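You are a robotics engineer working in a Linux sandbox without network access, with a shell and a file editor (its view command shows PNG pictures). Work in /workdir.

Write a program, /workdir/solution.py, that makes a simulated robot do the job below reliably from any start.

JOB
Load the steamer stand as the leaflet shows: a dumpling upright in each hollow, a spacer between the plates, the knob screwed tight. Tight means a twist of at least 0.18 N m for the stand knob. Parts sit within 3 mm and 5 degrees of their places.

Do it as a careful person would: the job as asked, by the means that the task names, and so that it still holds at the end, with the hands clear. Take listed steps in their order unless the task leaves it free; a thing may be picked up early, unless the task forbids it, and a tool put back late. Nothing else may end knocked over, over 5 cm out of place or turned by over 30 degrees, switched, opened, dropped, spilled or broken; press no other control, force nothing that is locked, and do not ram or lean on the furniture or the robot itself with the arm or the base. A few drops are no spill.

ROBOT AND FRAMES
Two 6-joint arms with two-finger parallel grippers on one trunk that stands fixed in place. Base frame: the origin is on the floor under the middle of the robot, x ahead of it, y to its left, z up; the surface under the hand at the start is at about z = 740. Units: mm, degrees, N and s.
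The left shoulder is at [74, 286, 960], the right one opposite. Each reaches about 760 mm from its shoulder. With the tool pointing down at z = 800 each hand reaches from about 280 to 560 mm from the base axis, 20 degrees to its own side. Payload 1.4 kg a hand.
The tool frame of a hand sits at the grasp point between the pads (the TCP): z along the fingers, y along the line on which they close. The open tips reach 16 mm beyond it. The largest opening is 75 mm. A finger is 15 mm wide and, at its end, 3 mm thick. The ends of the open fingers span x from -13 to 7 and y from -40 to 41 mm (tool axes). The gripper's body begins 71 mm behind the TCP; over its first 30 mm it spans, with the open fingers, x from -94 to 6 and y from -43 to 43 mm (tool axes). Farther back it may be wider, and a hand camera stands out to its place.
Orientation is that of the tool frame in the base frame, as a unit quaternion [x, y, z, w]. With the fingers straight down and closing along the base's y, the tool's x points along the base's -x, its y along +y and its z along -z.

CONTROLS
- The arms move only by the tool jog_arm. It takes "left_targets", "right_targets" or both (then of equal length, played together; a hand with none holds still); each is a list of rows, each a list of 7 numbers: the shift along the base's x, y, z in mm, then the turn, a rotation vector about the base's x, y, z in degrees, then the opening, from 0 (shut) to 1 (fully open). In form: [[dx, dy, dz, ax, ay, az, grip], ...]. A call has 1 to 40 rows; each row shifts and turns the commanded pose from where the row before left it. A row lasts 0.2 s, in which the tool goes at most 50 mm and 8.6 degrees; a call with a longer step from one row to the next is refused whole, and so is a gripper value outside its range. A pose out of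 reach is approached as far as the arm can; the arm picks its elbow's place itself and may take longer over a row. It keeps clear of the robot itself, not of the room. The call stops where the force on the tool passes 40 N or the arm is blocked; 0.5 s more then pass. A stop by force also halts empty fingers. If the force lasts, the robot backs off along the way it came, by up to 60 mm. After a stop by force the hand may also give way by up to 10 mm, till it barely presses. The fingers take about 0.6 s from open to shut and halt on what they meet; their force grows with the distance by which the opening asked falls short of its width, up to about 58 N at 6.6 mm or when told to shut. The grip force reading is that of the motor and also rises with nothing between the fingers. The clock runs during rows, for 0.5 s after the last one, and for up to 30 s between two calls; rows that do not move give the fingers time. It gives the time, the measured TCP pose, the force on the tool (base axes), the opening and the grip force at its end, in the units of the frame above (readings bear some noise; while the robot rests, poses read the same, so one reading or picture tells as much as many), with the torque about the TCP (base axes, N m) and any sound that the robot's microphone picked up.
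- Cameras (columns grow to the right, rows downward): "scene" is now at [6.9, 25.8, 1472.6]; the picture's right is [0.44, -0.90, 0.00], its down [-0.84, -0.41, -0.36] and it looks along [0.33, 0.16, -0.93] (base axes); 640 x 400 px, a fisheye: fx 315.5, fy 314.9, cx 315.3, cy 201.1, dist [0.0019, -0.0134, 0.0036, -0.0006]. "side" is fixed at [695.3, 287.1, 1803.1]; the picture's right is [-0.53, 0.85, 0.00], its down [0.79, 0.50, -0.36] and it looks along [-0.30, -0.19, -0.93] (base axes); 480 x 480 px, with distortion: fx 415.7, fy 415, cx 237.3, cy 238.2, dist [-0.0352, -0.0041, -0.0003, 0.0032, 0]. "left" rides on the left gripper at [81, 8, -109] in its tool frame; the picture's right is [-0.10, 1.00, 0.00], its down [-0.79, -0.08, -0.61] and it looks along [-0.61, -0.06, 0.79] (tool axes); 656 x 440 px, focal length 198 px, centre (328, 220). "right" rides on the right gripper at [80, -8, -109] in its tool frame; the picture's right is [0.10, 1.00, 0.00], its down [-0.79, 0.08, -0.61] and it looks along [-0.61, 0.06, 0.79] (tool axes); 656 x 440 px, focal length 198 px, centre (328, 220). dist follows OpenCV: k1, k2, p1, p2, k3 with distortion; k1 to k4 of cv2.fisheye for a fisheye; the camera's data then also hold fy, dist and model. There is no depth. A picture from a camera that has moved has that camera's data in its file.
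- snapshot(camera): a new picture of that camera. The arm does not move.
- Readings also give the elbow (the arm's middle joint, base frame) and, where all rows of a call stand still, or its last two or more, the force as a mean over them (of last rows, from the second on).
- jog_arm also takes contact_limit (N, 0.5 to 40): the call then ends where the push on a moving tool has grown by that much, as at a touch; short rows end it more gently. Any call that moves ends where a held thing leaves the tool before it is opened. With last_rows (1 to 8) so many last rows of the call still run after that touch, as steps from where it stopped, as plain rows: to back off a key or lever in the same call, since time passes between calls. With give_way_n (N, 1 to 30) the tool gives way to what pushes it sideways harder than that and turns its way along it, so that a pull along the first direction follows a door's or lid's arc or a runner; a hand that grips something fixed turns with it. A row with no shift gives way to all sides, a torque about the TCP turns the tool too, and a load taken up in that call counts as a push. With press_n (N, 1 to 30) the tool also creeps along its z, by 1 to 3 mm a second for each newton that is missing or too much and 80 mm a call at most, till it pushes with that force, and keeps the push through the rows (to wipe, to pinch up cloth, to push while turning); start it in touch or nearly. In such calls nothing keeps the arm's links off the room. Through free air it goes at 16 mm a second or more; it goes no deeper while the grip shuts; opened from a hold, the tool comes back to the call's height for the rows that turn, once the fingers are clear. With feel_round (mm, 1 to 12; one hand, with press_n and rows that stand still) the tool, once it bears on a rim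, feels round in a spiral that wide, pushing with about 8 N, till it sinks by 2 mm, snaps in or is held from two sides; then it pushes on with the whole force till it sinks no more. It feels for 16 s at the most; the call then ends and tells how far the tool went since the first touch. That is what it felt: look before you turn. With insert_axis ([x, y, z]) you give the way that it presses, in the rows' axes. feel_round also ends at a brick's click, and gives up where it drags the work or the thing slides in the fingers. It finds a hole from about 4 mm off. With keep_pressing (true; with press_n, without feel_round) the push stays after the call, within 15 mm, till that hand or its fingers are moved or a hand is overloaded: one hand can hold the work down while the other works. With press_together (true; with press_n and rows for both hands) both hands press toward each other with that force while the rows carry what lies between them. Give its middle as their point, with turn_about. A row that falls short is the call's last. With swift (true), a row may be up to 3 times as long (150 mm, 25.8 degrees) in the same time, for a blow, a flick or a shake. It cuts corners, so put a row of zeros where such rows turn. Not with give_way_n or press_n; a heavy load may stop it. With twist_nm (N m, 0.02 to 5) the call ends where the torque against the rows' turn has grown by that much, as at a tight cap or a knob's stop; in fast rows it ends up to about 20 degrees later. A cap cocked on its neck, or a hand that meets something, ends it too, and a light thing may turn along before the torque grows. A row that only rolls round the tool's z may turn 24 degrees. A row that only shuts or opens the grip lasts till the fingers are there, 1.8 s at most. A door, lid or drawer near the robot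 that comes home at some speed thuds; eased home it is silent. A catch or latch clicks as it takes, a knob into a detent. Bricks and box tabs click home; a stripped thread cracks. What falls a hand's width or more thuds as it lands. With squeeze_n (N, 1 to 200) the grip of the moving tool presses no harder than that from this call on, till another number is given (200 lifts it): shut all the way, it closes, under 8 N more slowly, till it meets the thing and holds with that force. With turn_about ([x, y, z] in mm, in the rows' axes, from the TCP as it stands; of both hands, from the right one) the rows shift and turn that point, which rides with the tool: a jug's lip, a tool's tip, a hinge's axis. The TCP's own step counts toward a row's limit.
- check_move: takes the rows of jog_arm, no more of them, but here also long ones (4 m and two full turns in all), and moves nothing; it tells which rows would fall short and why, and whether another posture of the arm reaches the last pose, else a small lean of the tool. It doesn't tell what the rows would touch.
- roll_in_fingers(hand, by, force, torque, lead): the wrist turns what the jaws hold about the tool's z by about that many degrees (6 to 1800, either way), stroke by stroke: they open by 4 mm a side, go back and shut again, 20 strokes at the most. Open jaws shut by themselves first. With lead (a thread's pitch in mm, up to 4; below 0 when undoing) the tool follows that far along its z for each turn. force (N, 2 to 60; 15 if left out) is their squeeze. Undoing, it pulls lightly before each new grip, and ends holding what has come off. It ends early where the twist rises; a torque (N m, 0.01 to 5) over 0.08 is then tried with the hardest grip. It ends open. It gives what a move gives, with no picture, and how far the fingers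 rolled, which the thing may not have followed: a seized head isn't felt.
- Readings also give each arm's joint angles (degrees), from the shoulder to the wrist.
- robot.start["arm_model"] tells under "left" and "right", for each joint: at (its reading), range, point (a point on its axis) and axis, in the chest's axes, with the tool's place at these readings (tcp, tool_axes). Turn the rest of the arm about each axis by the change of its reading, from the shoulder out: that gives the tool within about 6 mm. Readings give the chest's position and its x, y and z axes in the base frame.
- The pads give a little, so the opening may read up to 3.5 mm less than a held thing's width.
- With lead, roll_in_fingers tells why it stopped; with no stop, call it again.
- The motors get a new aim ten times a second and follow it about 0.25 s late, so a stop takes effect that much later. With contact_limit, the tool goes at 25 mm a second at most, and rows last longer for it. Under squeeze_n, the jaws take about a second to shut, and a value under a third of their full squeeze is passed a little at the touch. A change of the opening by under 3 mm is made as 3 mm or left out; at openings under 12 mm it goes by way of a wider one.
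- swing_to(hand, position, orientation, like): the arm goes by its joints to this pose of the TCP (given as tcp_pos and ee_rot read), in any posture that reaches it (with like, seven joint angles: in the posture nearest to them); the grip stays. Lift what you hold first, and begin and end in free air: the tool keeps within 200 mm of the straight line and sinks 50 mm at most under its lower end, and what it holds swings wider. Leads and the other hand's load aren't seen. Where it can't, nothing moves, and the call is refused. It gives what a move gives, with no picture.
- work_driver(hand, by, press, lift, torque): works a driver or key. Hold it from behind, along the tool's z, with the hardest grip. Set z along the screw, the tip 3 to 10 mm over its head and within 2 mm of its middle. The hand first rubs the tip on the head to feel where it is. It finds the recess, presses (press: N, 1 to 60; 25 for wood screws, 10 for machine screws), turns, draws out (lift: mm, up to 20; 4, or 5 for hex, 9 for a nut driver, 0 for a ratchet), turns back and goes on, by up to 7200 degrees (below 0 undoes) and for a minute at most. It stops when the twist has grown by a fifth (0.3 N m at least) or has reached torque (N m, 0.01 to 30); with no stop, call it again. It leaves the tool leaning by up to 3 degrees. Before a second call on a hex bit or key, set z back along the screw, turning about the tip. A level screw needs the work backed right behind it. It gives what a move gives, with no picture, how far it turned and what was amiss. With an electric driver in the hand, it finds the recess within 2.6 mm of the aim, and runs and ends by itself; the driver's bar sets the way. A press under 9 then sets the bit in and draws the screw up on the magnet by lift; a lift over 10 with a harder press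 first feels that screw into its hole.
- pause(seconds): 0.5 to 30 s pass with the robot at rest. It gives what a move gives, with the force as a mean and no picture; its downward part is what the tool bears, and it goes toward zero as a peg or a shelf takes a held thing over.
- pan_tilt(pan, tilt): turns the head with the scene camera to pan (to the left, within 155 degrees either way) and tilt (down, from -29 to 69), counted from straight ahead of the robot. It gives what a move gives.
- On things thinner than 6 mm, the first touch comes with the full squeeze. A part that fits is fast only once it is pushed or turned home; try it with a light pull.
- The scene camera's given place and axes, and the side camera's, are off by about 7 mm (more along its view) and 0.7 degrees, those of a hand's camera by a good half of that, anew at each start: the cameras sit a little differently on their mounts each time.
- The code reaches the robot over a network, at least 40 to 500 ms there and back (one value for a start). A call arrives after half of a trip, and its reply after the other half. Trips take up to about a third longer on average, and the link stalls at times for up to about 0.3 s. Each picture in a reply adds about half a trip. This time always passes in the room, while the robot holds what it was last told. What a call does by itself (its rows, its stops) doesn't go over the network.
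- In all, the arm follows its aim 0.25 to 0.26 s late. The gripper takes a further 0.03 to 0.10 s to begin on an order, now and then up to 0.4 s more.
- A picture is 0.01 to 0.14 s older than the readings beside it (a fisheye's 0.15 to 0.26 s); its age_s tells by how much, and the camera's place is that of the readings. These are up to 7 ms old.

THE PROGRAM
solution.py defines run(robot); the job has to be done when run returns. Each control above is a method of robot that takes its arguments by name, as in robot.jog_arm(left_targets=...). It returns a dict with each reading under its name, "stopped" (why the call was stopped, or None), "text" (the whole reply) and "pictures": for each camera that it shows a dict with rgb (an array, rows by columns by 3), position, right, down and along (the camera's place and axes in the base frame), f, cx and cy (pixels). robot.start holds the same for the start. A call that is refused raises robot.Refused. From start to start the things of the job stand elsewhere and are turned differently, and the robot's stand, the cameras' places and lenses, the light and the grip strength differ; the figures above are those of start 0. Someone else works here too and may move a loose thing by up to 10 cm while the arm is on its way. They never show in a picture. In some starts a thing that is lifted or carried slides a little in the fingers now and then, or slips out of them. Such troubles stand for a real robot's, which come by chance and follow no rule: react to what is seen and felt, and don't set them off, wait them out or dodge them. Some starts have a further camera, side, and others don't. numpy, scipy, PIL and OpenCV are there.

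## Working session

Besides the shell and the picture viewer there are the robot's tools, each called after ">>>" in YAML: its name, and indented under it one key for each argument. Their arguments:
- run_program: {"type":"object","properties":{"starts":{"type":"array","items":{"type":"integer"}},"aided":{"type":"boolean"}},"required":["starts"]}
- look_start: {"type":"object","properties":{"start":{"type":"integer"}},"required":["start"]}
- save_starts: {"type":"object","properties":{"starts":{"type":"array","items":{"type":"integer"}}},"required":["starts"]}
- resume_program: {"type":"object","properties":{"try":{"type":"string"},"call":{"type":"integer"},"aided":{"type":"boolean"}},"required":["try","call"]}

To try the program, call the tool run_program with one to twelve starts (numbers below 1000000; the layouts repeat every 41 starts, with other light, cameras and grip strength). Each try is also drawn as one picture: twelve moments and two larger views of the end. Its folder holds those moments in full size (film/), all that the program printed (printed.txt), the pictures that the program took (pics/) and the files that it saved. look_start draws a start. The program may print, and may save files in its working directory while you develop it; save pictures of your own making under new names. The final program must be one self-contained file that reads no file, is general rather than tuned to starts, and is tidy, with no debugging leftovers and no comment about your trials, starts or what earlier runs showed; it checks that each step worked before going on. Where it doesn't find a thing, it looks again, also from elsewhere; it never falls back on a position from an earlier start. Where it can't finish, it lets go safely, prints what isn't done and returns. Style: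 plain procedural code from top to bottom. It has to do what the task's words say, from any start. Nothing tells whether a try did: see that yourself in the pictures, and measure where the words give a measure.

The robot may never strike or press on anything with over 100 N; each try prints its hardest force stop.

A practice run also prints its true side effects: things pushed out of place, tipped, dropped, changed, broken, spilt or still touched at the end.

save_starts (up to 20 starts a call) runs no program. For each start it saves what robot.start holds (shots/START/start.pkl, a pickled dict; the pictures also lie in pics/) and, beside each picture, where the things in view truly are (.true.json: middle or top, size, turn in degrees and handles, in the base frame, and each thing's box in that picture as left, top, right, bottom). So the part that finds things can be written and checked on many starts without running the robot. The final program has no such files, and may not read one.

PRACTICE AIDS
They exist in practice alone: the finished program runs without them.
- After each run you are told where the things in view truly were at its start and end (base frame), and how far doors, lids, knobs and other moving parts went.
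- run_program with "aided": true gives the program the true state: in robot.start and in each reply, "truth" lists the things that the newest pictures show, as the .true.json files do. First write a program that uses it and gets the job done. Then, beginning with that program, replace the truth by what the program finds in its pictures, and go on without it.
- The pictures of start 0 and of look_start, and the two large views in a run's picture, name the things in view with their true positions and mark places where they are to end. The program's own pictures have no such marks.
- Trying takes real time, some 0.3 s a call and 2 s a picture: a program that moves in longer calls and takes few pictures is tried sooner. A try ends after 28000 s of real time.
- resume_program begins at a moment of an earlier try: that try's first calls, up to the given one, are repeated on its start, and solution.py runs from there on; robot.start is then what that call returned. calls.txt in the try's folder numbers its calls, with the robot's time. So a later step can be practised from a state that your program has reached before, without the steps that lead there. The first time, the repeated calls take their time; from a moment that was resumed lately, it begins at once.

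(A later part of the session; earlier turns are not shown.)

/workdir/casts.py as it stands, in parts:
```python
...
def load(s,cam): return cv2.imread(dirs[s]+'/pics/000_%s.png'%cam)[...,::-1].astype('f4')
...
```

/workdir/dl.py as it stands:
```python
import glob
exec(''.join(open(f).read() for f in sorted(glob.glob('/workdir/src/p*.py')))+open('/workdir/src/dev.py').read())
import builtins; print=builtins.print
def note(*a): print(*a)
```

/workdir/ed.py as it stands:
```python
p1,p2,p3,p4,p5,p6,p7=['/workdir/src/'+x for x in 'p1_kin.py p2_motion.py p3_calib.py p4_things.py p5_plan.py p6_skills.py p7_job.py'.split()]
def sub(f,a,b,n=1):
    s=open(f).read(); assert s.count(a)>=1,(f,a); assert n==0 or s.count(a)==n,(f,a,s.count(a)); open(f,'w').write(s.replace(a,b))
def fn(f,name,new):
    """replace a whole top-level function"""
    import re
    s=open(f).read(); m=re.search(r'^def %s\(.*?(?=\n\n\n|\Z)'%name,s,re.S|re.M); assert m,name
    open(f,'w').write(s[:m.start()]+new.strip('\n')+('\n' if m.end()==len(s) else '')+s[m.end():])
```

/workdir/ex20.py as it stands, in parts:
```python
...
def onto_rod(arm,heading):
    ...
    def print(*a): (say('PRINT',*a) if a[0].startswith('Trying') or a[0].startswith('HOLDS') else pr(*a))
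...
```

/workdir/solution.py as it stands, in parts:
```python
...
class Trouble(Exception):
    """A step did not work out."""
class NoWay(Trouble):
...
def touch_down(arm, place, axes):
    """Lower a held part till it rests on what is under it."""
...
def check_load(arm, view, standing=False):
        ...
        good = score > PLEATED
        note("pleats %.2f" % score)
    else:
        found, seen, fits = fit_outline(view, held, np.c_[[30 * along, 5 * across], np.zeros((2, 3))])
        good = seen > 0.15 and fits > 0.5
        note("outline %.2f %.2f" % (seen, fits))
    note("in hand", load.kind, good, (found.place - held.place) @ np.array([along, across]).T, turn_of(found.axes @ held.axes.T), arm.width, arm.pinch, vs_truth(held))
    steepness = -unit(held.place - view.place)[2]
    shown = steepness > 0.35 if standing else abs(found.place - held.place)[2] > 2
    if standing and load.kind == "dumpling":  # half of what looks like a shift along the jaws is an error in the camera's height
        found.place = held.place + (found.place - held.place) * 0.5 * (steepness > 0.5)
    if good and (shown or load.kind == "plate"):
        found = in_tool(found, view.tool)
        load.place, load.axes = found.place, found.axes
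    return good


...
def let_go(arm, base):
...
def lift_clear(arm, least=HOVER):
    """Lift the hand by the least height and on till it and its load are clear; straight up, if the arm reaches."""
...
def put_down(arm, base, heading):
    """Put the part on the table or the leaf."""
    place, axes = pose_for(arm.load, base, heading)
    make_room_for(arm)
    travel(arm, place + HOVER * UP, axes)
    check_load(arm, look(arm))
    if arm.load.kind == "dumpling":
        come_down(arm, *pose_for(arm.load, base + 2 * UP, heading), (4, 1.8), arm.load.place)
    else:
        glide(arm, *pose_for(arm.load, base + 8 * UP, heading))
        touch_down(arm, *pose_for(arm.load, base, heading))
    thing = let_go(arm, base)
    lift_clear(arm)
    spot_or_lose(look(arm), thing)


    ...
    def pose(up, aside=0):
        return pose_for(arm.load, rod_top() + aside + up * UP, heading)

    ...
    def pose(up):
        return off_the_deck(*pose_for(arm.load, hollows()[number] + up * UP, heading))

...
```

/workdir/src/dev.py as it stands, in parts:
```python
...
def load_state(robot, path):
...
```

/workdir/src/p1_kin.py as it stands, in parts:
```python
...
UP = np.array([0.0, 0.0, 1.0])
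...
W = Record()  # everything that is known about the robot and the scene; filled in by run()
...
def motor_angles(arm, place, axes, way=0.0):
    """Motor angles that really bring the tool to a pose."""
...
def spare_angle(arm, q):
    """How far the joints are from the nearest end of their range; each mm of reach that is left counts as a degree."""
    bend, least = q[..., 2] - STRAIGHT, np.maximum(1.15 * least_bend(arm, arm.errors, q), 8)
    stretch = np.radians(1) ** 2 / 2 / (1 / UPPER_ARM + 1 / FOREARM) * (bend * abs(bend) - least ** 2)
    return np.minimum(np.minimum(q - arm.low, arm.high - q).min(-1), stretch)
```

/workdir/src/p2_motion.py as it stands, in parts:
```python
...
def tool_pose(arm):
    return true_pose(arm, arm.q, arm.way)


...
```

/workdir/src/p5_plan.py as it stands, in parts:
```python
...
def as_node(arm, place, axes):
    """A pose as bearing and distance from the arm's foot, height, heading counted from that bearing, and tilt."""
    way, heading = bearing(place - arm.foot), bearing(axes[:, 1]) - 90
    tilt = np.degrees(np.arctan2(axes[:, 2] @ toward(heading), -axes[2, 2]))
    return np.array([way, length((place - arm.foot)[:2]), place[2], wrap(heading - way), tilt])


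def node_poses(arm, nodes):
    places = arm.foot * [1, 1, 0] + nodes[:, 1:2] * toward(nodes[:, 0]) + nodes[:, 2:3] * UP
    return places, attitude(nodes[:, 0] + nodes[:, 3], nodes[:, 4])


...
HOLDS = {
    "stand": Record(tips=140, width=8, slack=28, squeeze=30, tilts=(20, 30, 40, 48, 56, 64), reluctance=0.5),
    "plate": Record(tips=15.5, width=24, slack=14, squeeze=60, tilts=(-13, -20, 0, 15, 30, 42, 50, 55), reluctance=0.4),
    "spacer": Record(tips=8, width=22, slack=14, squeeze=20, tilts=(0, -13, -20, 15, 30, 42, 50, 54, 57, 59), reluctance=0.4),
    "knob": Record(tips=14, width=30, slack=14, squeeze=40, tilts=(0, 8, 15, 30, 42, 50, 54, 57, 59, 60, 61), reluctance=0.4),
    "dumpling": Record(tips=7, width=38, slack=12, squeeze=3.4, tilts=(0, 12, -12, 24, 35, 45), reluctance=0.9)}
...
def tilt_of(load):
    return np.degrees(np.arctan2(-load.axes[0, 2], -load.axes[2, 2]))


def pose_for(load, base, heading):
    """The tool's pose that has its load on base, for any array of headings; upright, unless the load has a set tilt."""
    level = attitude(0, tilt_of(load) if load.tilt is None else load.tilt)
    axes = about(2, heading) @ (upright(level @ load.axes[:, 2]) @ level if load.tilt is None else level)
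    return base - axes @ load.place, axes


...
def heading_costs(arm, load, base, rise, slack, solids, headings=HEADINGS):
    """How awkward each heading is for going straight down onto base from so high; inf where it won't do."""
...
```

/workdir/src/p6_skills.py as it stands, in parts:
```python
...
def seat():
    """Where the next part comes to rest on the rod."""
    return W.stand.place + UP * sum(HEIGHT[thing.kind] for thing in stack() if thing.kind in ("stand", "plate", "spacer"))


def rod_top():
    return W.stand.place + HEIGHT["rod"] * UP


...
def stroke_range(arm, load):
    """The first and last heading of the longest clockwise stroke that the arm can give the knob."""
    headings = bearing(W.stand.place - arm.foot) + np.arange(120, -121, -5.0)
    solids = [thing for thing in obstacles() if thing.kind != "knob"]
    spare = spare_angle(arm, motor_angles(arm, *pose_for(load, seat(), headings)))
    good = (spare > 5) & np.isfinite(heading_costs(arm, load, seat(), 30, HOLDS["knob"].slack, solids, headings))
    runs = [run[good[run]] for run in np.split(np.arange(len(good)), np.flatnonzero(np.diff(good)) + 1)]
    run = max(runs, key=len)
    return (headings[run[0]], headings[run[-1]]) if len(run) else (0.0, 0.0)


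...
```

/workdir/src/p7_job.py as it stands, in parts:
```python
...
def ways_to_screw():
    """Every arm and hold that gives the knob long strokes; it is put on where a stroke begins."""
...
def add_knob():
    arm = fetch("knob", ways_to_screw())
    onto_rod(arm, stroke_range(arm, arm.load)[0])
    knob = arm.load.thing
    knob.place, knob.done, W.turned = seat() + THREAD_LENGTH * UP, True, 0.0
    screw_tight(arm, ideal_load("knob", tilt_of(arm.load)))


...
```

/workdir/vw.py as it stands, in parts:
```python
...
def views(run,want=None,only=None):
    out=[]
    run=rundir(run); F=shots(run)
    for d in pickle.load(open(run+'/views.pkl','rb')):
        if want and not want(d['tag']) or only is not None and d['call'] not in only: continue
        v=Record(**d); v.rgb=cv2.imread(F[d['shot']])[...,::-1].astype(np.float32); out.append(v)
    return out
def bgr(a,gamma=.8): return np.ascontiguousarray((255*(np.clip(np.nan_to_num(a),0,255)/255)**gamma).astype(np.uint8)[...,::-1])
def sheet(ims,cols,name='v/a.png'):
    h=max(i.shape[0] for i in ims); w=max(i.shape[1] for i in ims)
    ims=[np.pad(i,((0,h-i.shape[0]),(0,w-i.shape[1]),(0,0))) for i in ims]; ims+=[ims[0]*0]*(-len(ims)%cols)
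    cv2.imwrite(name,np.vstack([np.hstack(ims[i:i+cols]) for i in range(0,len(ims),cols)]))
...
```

```bash
cd /workdir && sed -n 125,260p src/p2_motion.py; sed -n '/^def pose_for/,$p' src/p5_plan.py; sed -n '/^def as_node/,/^def find_way/p' src/p5_plan.py; ls runs/065_start698
```

```text
    aims = np.clip(goals + trailing(arm, goals, np.array(ways)), arm.low + 0.3, arm.high - 0.3)
    if send(arm, np.vstack([aims, aims[-1]])) and free:
        learn_trailing(arm, way * (way * steps[-3:].sum(0) > 0.7) * (abs(way) == 1))


def within_row_limits(arm, aims):
    """Split the steps that are too long for one row."""
    path = np.vstack([arm.aim, aims])
    places, axes, _ = forward(arm, path)
    parts = np.maximum(length(np.diff(places, axis=0)) / 46, length(turn_of(axes[1:] @ axes[:-1].transpose(0, 2, 1))) / 8)
    return np.vstack([np.linspace(a, b, int(n) + 2)[1:] for a, b, n in zip(path, path[1:], parts)])


def straight_line(start, goal, count):
    """Poses from one (place, axes) to another, the first left out."""
    share = np.arange(1, count + 1)[:, None] / count
    return start[0] + share * (goal[0] - start[0]), turn(share * turn_of(goal[1] @ start[1].T)) @ start[1]


def through(arm, places, axes):
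    """Motor angles along a row of poses, with the gears' play on the side that each joint moves to."""
    plain = motor_angles(arm, places, axes)
    if spare_angle(arm, plain[-1]) < 0 or spare_angle(arm, plain).min() < min(spare_angle(arm, arm.q) - 1, 0):
        raise NoWay(f"the {arm.name} arm cannot reach {np.round(places[-1])}")
    way, last, path = arm.way, motor_angles(arm, *tool_pose(arm)), []
    for q in plain:
        way = np.clip(way + (q - last) / 0.15, -1, 1)
        path.append(q - arm.errors[3] * way)
        last = q


def glide(arm, place, axes=None, pace=0.4, free=True):
    """Move the tool in a straight line."""
    now = tool_pose(arm)
    goal = (place, now[1] if axes is None else axes)
    count = int(max(length(place - now[0]) / 3, length(turn_of(goal[1] @ now[1].T)))) + 1
    follow(arm, through(arm, *straight_line(now, goal, count)), pace, free)


def come_down(arm, place, axes, within, point, onward=False):
    """Lower a point of the tool to where a pose puts it, within so many mm sideways and in height.

    The joints stick and slip. So the tool also pitches a little on its way, which keeps them all
    moving, and a miss is mended by a fresh approach rather than by a nudge. If it is to go onward,
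    no joint should have to turn back for that.
    """
    outward, target = toward(bearing(place - arm.foot)), place + axes @ point
    pitched = turn(np.outer([0, 0.8, -0.8, 1.5, -1.5, 3, -3], np.cross(UP, outward))) @ axes
    starts = motor_angles(arm, target + 14 * UP - pitched @ point, pitched)
    turns = (starts - motor_angles(arm, place, axes))[:, 1:4]
    turns = np.where(onward & (abs(turns[0]) > 0.3), turns * np.sign(turns[0]), abs(turns))
    run_up = turns.min(1) + 100 * np.minimum(spare_angle(arm, starts) - 1.5, 0)
    start, lead = pitched[np.argmax(run_up)], 0.8 * UP + 0.5 * outward
    for attempt in range(5):
        glide(arm, target + lead + 14 * UP - start @ point, start)
        glide(arm, place + lead, axes, 0.2)
        now, now_axes = tool_pose(arm)
        miss = target - now - now_axes @ point
        note("down", miss, arm.force)
        if length(miss[:2]) < within[0] + 0.15 * attempt and abs(miss[2]) < within[1] + 0.15 * attempt:
            return
        lead += np.clip(0.6 * miss, -2, 2)
    raise Trouble(f"the {arm.name} hand keeps missing its aim")


def touch_down(arm, place, axes):
    """Lower a held part till it rests on what is under it."""
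    for depth in (1, 3, 5):
        glide(arm, place - depth * UP, axes, 0.1, False)
        note("touch", miss_of(arm, place, axes), arm.force)
        if tool_pose(arm)[0][2] < place[2] + 1.2:
            return
    if tool_pose(arm)[0][2] > place[2] + 3.5:
        raise Trouble(f"the {arm.load.kind} does not go all the way down")


def jaws(arm, opening, squeeze=None):
    """Bring the jaws to a width, pressing no harder than a squeeze in N. Says whether they settled promptly.

    If they did so on dough, they are told to stay about where they are: told to shut, they would follow it as it gives way.
    """
    def hold_still(rows, **options):
        began = arm.time
        with suppress(Trouble):  # dough that gives way counts as having left the fingers
            send(arm, [at_rest] * rows, **options)
        return arm.time - began - ROW_TIME * rows

    at_rest = np.clip(arm.q + trailing(arm, arm.q, 0), arm.low + 0.3, arm.high - 0.3)
    options = {} if squeeze in (None, arm.squeeze) else {"squeeze_n": squeeze}
    delays = [hold_still(1)]
    arm.opening, arm.shut, arm.squeeze = opening, opening == 0, options.get("squeeze_n", arm.squeeze)
    for rows in (5 if arm.shut else 1, 1, 1, 1):
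        before = arm.width
        delays.append(hold_still(rows, **options))
        if abs(arm.width - opening) < 1.5 or abs(arm.width - before) < 0.4:
            break
        options = {}
    prompt = delays[1] < min(delays) + 0.45
    if arm.shut and squeeze < 7 and arm.width > 22 and prompt:
        arm.opening = arm.width - 0.4
        hold_still(2)
    arm.slips = 0
    return prompt
def pose_for(load, base, heading):
    """The tool's pose that has its load on base, for any array of headings; upright, unless the load has a set tilt."""
    level = attitude(0, tilt_of(load) if load.tilt is None else load.tilt)
    axes = about(2, heading) @ (upright(level @ load.axes[:, 2]) @ level if load.tilt is None else level)
    return base - axes @ load.place, axes


def off_the_deck(place, axes):
    """The pose, raised where the fingertips would touch a plate."""
    lowest = (place + FINGERTIPS @ axes.T)[:, 2].min()
    decks = [thing.place[2] + DECK for thing in obstacles() if thing.kind == "plate" and length((thing.place - place)[:2]) < 95]
    return place + max([deck + 2.5 - lowest for deck in decks] + [0]) * UP, axes


def heading_costs(arm, load, base, rise, slack, solids, headings=HEADINGS):
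    """How awkward each heading is for going straight down onto base from so high; inf where it won't do."""
    places, axes = pose_for(load, base, headings)
    spare, gaps = np.full(len(headings), np.inf), np.full(len(headings), np.inf)
    for up in (rise, 0):
        spare = np.minimum(spare, spare_angle(arm, motor_angles(arm, places + up * UP, axes)))
    for up in np.linspace(0, rise, int(rise / 30) + 2):
        good = (spare > 1.5) & (gaps > 3)
        if good.any():
            found = clearance(arm, places[good] + up * UP, axes[good], HOLDS[load.kind].width + slack, solids, close=True)[1]
            gaps[good] = np.minimum(gaps[good], found)
    costs = 25 / np.clip(spare, 1, 25) + 40 / np.clip(gaps, 1, 14) + abs(wrap(headings - bearing(base - arm.foot))) / 90
    for other, place, tried in W.dead_ends:
        costs += 8 * (other is arm) * (length(places + rise * UP - place) < 35) * (length(turn_of(axes @ tried.T)) < 25)
    return np.where((spare > 1.5) & (gaps > 3), costs, np.inf)
def as_node(arm, place, axes):
    """A pose as bearing and distance from the arm's foot, height, heading counted from that bearing, and tilt."""
    way, heading = bearing(place - arm.foot), bearing(axes[:, 1]) - 90
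    tilt = np.degrees(np.arctan2(axes[:, 2] @ toward(heading), -axes[2, 2]))
    return np.array([way, length((place - arm.foot)[:2]), place[2], wrap(heading - way), tilt])


def node_poses(arm, nodes):
    places = arm.foot * [1, 1, 0] + nodes[:, 1:2] * toward(nodes[:, 0]) + nodes[:, 2:3] * UP
    return places, attitude(nodes[:, 0] + nodes[:, 3], nodes[:, 4])


def find_way(arm, start, goal, margin, leeway):
calls.pkl
calls.txt
film
film.png
log.txt
pics
printed.txt
solution.py
state_00_43.pkl
state_00_63.pkl
state_01_105.pkl
state_01_113.pkl
state_01_63.pkl
state_01_84.pkl
state_02_145.pkl
state_03_169.pkl
state_04_197.pkl
state_05_222.pkl
state_06_247.pkl
state_07_276.pkl
state_08_310.pkl
state_09_335.pkl
state_10_359.pkl
state_11_386.pkl
state_12_409.pkl
state_13_441.pkl
state_14_475.pkl
state_15_506.pkl
state_16_531.pkl
state_17_556.pkl
state_18_579.pkl
state_18_593.pkl
state_18_596.pkl
state_18_619.pkl
state_18_622.pkl
state_18_642.pkl
state_18_664.pkl
views.pkl
```

```bash
cd /workdir && cat > z2.py <<'E'
exec(open('dl.py').read())
for n in (593,619,664):
    load_state(None, f'runs/065_start698/state_18_{n}.pkl')
    arm=W.arms['right']
    print('stand',W.stand.place,'seat',seat(),'top',rod_top(),'range',stroke_range(arm,arm.load), 'tilt',tilt_of(arm.load), arm.load.axes[:,2])
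    first=stroke_range(arm,arm.load)[0]
    for h in first-np.arange(0,21,5):
        row=[]
        for b in (seat(),seat()+30*UP,rod_top()+22*UP):
            p,a=pose_for(arm.load,b,h); q=motor_angles(arm,p,a); row.append(float(spare_angle(arm,q)))
        nd=as_node(arm,p,a); p2,a2=node_poses(arm,nd[None]); 
        print(h,np.round(row,1),np.round(q,1),spare_angle(arm,motor_angles(arm,p2,a2)))
    print('now',arm.q, as_node(arm,*tool_pose(arm)), arm.low, arm.high)
    print([(w.arm.name,tilt_of(w.load),w.costs.min(),stroke_range(w.arm,w.load)) for w in ways_to_screw()])
E
python3 z2.py 2>&1 | tail -40
```

```text
stand [350.94  62.68 740.  ] seat [350.94  62.68 894.  ] top [350.94  62.68 908.  ] range (np.float64(126.26368841249774), np.float64(-23.73631158750225)) tilt 14.684424743363317 [-0.25  0.   -0.97]
126.26368841249774 [10.1  1.5 -0.5] [ 51.4  48.4  38.3  88.5  75.5 -75.2] [0.05]
121.26368841249774 [11.8  3.4  1.4] [ 51.5  47.6  39.8  86.6  75.9 -70.1] [1.97]
116.26368841249774 [13.5  5.2  3.3] [ 51.5  46.8  41.2  84.7  76.4 -64.9] [3.79]
111.26368841249774 [15.1  6.9  5. ] [ 51.5  46.1  42.5  83.   76.9 -59.8] [5.51]
106.26368841249774 [16.6  8.5  6.7] [ 51.5  45.5  43.6  81.3  77.6 -54.7] [7.12]
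now [ 51.79  25.96  74.86  74.13  75.69 -75.12] [ 51.22 393.64 961.08  75.09  14.52] [-148.  -88.    2.  -88.    2. -118.] [173. 118. 175.  88. 178. 118.]
[('left', np.float64(-0.0), np.float64(5.1063829787234045), (np.float64(75.79538774992577), np.float64(-159.20461225007423))), ('left', np.float64(8.0), np.float64(5.533333333333333), (np.float64(70.79538774992577), np.float64(-154.20461225007423))), ('left', np.float64(14.999999999999998), np.float64(5.98139534883721), (np.float64(65.79538774992577), np.float64(-149.20461225007423))), ('right', np.float64(14.999999999999998), np.float64(8.971428571428572), (np.float64(121.26368841249774), np.float64(-18.73631158750225)))]
stand [351.31  62.61 740.  ] seat [351.31  62.61 894.  ] top [351.31  62.61 908.  ] range (np.float64(126.22276621049176), np.float64(-18.77723378950825)) tilt 14.951692060753773 [-0.26 -0.   -0.97]
126.22276621049176 [10.4  1.9 -0.2] [ 51.5  47.8  38.9  88.2  75.3 -75.1] [-0.26]
121.22276621049176 [12.1  3.7  1.8] [ 51.6  47.   40.3  86.2  75.7 -69.9] [1.69]
116.22276621049176 [13.8  5.5  3.6] [ 51.6  46.3  41.7  84.4  76.2 -64.7] [3.53]
111.22276621049176 [15.3  7.2  5.3] [ 51.6  45.6  42.9  82.7  76.9 -59.6] [5.27]
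106.22276621049176 [16.8  8.8  7. ] [ 51.6  45.   44.   81.   77.6 -54.5] [6.89]
now [ 51.65  25.79  74.84  74.42  75.34 -75.26] [ 51.16 392.94 962.22  75.18  14.86] [-148.  -88.    2.  -88.    2. -118.] [173. 118. 175.  88. 178. 118.]
[('left', np.float64(-0.0), np.float64(5.1063829787234045), (np.float64(75.82239193133806), np.float64(-159.17760806866193))), ('left', np.float64(8.0), np.float64(5.533333333333333), (np.float64(70.82239193133806), np.float64(-154.17760806866193))), ('left', np.float64(14.999999999999998), np.float64(5.98139534883721), (np.float64(65.82239193133806), np.float64(-149.17760806866193))), ('right', np.float64(14.999999999999998), np.float64(8.971428571428572), (np.float64(121.22276621049176), np.float64(-18.77723378950825)))]
stand [351.15  62.6  740.  ] seat [351.15  62.6  894.  ] top [351.15  62.6  908.  ] range (np.float64(126.23683130246692), np.float64(-18.763168697533082)) tilt 15.020656367975349 [-0.26  0.   -0.97]
126.23683130246692 [10.3  1.7 -0.4] [ 51.5  47.8  38.8  88.4  75.2 -75.1] [-0.24]
121.23683130246692 [12.   3.6  1.6] [ 51.5  47.   40.2  86.4  75.6 -70. ] [1.72]
116.23683130246692 [13.7  5.4  3.5] [ 51.5  46.3  41.6  84.5  76.1 -64.8] [3.57]
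111.23683130246692 [15.2  7.1  5.2] [ 51.5  45.6  42.8  82.8  76.8 -59.7] [5.32]
106.23683130246692 [16.7  8.7  6.9] [ 51.5  45.   44.   81.1  77.5 -54.6] [6.95]
now [ 51.72  25.86  74.9   74.3   75.24 -75.18] [ 51.31 393.19 962.06  75.04  14.95] [-148.  -88.    2.  -88.    2. -118.] [173. 118. 175.  88. 178. 118.]
[('left', np.float64(-0.0), np.float64(5.1063829787234045), (np.float64(75.80609756531445), np.float64(-159.19390243468555))), ('left', np.float64(8.0), np.float64(5.533333333333333), (np.float64(70.80609756531445), np.float64(-154.19390243468555))), ('left', np.float64(14.999999999999998), np.float64(5.98139534883721), (np.float64(65.80609756531445), np.float64(-149.19390243468555))), ('right', np.float64(14.999999999999998), np.float64(8.4), (np.float64(126.23683130246692), np.float64(-23.763168697533082)))]
```

```bash
cd /workdir && PYTHONPATH=. python3 - <<'E' 2>&1 | tail
from ed import *
sub(p6,'heading_costs(arm, load, seat(), 30, HOLDS["knob"].slack, solids, headings)','heading_costs(arm, load, seat(), 38, HOLDS["knob"].slack, solids, headings)')
sub(p7,'onto_rod(arm, stroke_range(arm, arm.load)[0])','onto_rod(arm, stroke_range(arm, arm.load)[0] - 5)')
E
grep -n "def vs_truth" -A14 src/dev.py; sed -n '/^def bases_at/,/^def bring_nearer/p' src/p7_job.py
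cat > z1.py <<'E'
from vw import *
V=views('065_start702',only=[220,222,224,231,238,245])
ims=[]
for v in V:
    im=bgr(v.rgb)[60:380,128:528].copy()
    cv2.putText(im,f'{v.call} {v.tag}',(3,13),0,.5,(255,255,0))
    ims.append(im)
sheet(ims[:6],3)
E
python3 z1.py 2>&1 | tail
```

```text
39:def vs_truth(thing):
40-    """true base minus believed base, true tilt and yaw"""
41-    T = [t for t in W.robot.truth if t['name'] == NAMES[thing.kind]]
42-    if not T: return 'T none'
43-    D = [np.array(t['centre']) - (20 if thing.kind == 'dumpling' else HEIGHT[thing.kind] / 2) * thing.axes[:, 2] - thing.place for t in T]
44-    n = np.argmin(length(np.array(D)))
45-    return 'T %s tilt %s' % (np.round(D[n], 1), T[n].get('tilt'))
46-def truth(name):
47-    return [np.array(t['centre']) for t in W.robot.start.get('truth', []) if t['name'] == name]
48-def dev_run(robot, body):
49-    t = _tm.time(); c = _tm.process_time()
50-    try: body(Proxy(robot))
51-    except Exception: LOG.append(_tb.format_exc()); _print(_tb.format_exc()[-500:])
52-    finally:
53-        if type(robot).__name__ != 'Replay':
def bases_at(places, load):
    """Where a load's base is as it touches down at these places."""
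    return places if load.tilt is None else places - UP * (CLOUDS[load.kind] @ (attitude(0, load.tilt) @ load.axes)[2]).min()


def best_put(arm, load, thing, places, costs, then=None):
    """The cheapest of the most promising places, as cost, base and heading.

    A hold that has to work there next is given as load and turn.
    """
    best, bases, costs = (np.inf, None, None), bases_at(places, load), costs.copy()
    for _ in range(24):
        n = np.argmin(costs)
        if not costs[n] + 3.8 < best[0]:
            break
        puts = sum(heading_costs(arm, hold, bases[n], HOVER, HOLDS[thing.kind].slack, obstacles(thing), HEADINGS + turned)
                   for hold, turned in [(load, 0)] + ([then] if then else []))
        best = min(best, (costs[n] + puts.min(), bases[n], HEADINGS[np.argmin(puts)]), key=lambda option: option[0])
        costs[length(places - places[n]) < (20 if np.isfinite(puts.min()) else 35)] = np.inf
    return best


def ways_to_pick(thing):
    """Every arm and hold that can take an upright part, with the best heading and its cost."""
    ways = []
    for arm, (rank, tilt) in product(W.arms.values(), enumerate(HOLDS[thing.kind].tilts)):
        load, headings = ideal_load(thing.kind, tilt), bearing(thing.place - arm.foot) + HEADINGS / (4 if tilt > 50 else 1)
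        costs = heading_costs(arm, load, thing.place, HOVER, HOLDS[thing.kind].slack, obstacles(thing), headings)
        if np.isfinite(costs.min()):
            reluctance = 0.3 * HOLDS[thing.kind].reluctance * rank + stretch_of(thing.kind, tilt)
            ways.append((arm, load, headings[np.argmin(costs)], costs.min() + reluctance))
    return ways


def shift_thing(thing, places, wishes):
    """Move a loose part to one of these places; wishes gives the cost of each. Says whether there was a way."""
    options = [(wishes + reach_costs(arm, load, places) + cost, arm, load, pick) for arm, load, pick, cost in ways_to_pick(thing)]
    best = None
    for costs, arm, load, pick in sorted(options, key=lambda option: option[0].min()):
        if best is None or costs.min() + 3.8 < best[0]:
            cost, place, put = best_put(arm, load, thing, places, costs)
            if np.isfinite(cost) and (best is None or cost < best[0]):
                best = cost, arm, load, pick, place, put
    if best is None:
        return False
    _, arm, load, pick, place, put = best
    note("SHIFT", thing.kind, thing.place, "->", place, arm.name, "tilt %.0f" % tilt_of(load), pick, put, "cost %.1f" % best[0])
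    if hover_over(arm, thing, load, pick):
        take(arm, thing, load, pick)
        put_down(arm, place, put)
    return True


def set_aside(arm):
    """Put what the hand holds down on a free place nearby."""
    places, cramped = free_places(arm.load.thing)
    costs = cramped + reach_costs(arm, arm.load, bases_at(places, arm.load)) + length(places - tool_pose(arm)[0]) / 150
    cost, base, heading = best_put(arm, arm.load, arm.load.thing, places, costs)
    if not np.isfinite(cost):
        raise Trouble(f"there is no place to put the {arm.load.kind} down")
    arm.load.thing.sure = False
    put_down(arm, base, heading)


def ways_to_pitch(thing):
    """For each arm and each tilt that it may end with, the best hold on a fallen part; the cheapest first.

    Jaws that come askew turn a hard part till it lies square between them; a spacer also end to end.
    """
    askew = wrap(HEADINGS, 90 if thing.kind == "spacer" else 180) * (20 < lean_of(thing) < 160)
    picks, ways = bearing(thing.axes[:, 2]) + HEADINGS, {}
    tilts = PITCHES + {"dumpling": (), "spacer": (54, 57), "knob": (54, 57)}[thing.kind]
    for arm, first, depth in product(W.arms.values(), tilts, (7, 3.5)):
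        centred = fallen_load(thing, 0, first, depth)
        centred.place = waist_of(centred)
        costs = heading_costs(arm, centred, waist_of(thing), HOVER, HOLDS[thing.kind].slack, obstacles(thing), picks)
        for n in np.flatnonzero(np.isfinite(costs) & (abs(askew) <= 30)):
            spin = askew[n] * (thing.kind != "dumpling")
            load = fallen_load(thing, picks[n] - spin, first, depth)
            for last in PITCHES if first in PITCHES else (50,):
                left = lean_of(in_room(load, (0, attitude(0, last))))
                left = min(left, 180 - left) if thing.kind == "spacer" else left
                cost = (costs[n] + abs(askew[n]) / 15 + 7 / depth + max(left, 10) / 6
                        + 8 * (left > SMALL[thing.kind]) + abs(last - first) / 60)
                if (arm.name, last) not in ways or cost < ways[arm.name, last].cost:
                    ways[arm.name, last] = Record(arm=arm, load=load, pick=picks[n], spin=spin, last=last, left=left, cost=cost)
    return sorted(ways.values(), key=lambda way: way.cost)


def set_upright(thing):
    """Pitch a fallen part up till it can right itself, or lay it down so that the hand can do that next.

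    Says whether there was a way.
    """
    places, cramped = free_places(thing)
    for way in ways_to_pitch(thing):
        pitched = Record(**{**vars(way.load), "tilt": way.last})
        laid = in_room(pitched, (0, attitude(0, way.last)))
        further = bearing(laid.axes[:, 2]) + 180
        then = (fallen_load(laid, further, max(PITCHES)), further) if way.left > SMALL[thing.kind] else None
        costs = cramped / 2 + reach_costs(way.arm, pitched, bases_at(places, pitched)) + length(places - thing.place) / 150
        cost, base, heading = best_put(way.arm, pitched, thing, places, costs, then)
        if np.isfinite(cost):
            note("UPRIGHT", thing.kind, thing.place, "%d %d" % (lean_of(thing), bearing(thing.axes[:, 2])), "->", base, way.arm.name, "pick %d" % way.pick, way.spin, way.load.tilt, way.last, "left %d" % way.left, heading, "cost %.1f %.1f" % (way.cost, cost))
            if hover_over(way.arm, thing, way.load, way.pick):
                squared = moved(thing, np.r_[np.zeros(5), way.spin], waist_of(thing))
                thing.place, thing.axes = squared.place, squared.axes
                take(way.arm, thing, way.load, way.pick)
                way.arm.load.tilt = way.last
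                put_down(way.arm, bases_at(at_height(base, support_height(thing.kind, base)), way.arm.load), heading)
            return True
    return False


def bring_nearer(thing, ways):
```

View /workdir/v/a.png

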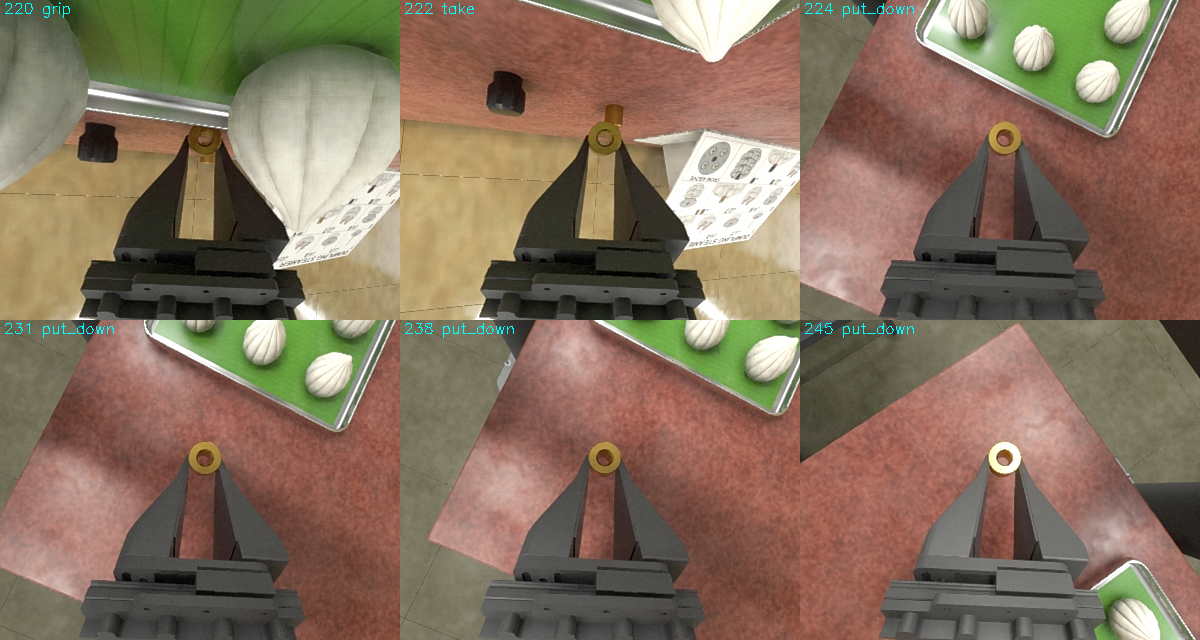

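```bash
cd /workdir && PYTHONPATH=. python3 - <<'E' 2>&1 | tail
from ed import *
sub(p6,'shown = steepness > 0.35 if standing else abs(found.place - held.place)[2] > 2','shown = steepness > 0.35 if standing else steepness < 0.985 and abs(found.place - held.place)[2] > 2')
sub(p2,'''def touch_down(arm, place, axes):
    """Lower a held part till it rests on what is under it."""''','''def touch_down(arm, place, axes, within):
    """Lower a held part till it rests on what is under it, which should be within so many mm of a pose."""''')
sub(p2,'> place[2] + 3.5:\n        raise Trouble(f"the {arm.load.kind} does not go','> place[2] + within:\n        raise Trouble(f"the {arm.load.kind} does not go')
sub(p6,'''        touch_down(arm, *pose_for(arm.load, base, heading))
    thing = let_go(arm, base)
    lift_clear(arm)''','''        touch_down(arm, *pose_for(arm.load, base, heading), 7.0)
    thing = let_go(arm, base)
    lift_clear(arm)''')
sub(p6,'''    touch_down(arm, *pose_for(arm.load, base, heading))
    thing = let_go(arm, base)
    thing.done = True''','''    touch_down(arm, *pose_for(arm.load, base, heading), 3.5)
    thing = let_go(arm, base)
    thing.done = True''')
E
grep -n "touch_down(" src/*.py; python3 z2.py 2>&1 | grep -v "^[0-9]" | cut -c1-420 | tail -6; mkdir -p bak/s066 && cp src/*.py bak/s066/; python3 final.py 2>&1 | tail -3; cp solution.py final_066.py; grep -n "note(\|checkpoint\|truth\|open(\|pickle" solution.py | head
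```

```text
src/p2_motion.py:191:def touch_down(arm, place, axes, within):
src/p6_skills.py:332:        touch_down(arm, *pose_for(arm.load, base, heading), 7.0)
src/p6_skills.py:394:    touch_down(arm, *pose_for(arm.load, base, heading), 3.5)
stand [351.31  62.61 740.  ] seat [351.31  62.61 894.  ] top [351.31  62.61 908.  ] range (np.float64(116.22276621049176), np.float64(-13.777233789508252)) tilt 14.951692060753773 [-0.26 -0.   -0.97]
now [ 51.65  25.79  74.84  74.42  75.34 -75.26] [ 51.16 392.94 962.22  75.18  14.86] [-148.  -88.    2.  -88.    2. -118.] [173. 118. 175.  88. 178. 118.]
[('left', np.float64(-0.0), np.float64(5.1063829787234045), (np.float64(75.82239193133806), np.float64(-159.17760806866193))), ('left', np.float64(8.0), np.float64(5.533333333333333), (np.float64(70.82239193133806), np.float64(-154.17760806866193))), ('left', np.float64(14.999999999999998), np.float64(5.98139534883721), (np.float64(65.82239193133806), np.float64(-149.17760806866193))), ('right', np.float64(14.9999999
stand [351.15  62.6  740.  ] seat [351.15  62.6  894.  ] top [351.15  62.6  908.  ] range (np.float64(116.23683130246692), np.float64(-13.763168697533082)) tilt 15.020656367975349 [-0.26  0.   -0.97]
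now [ 51.72  25.86  74.9   74.3   75.24 -75.18] [ 51.31 393.19 962.06  75.04  14.95] [-148.  -88.    2.  -88.    2. -118.] [173. 118. 175.  88. 178. 118.]
[('left', np.float64(-0.0), np.float64(5.1063829787234045), (np.float64(75.80609756531445), np.float64(-159.19390243468555))), ('left', np.float64(8.0), np.float64(5.533333333333333), (np.float64(70.80609756531445), np.float64(-154.19390243468555))), ('left', np.float64(14.999999999999998), np.float64(5.98139534883721), (np.float64(65.80609756531445), np.float64(-149.19390243468555))), ('right', np.float64(14.9999999
unused top: ['_']
attrs never read: set()
2605 lines; longest 130 over 130: 0
```

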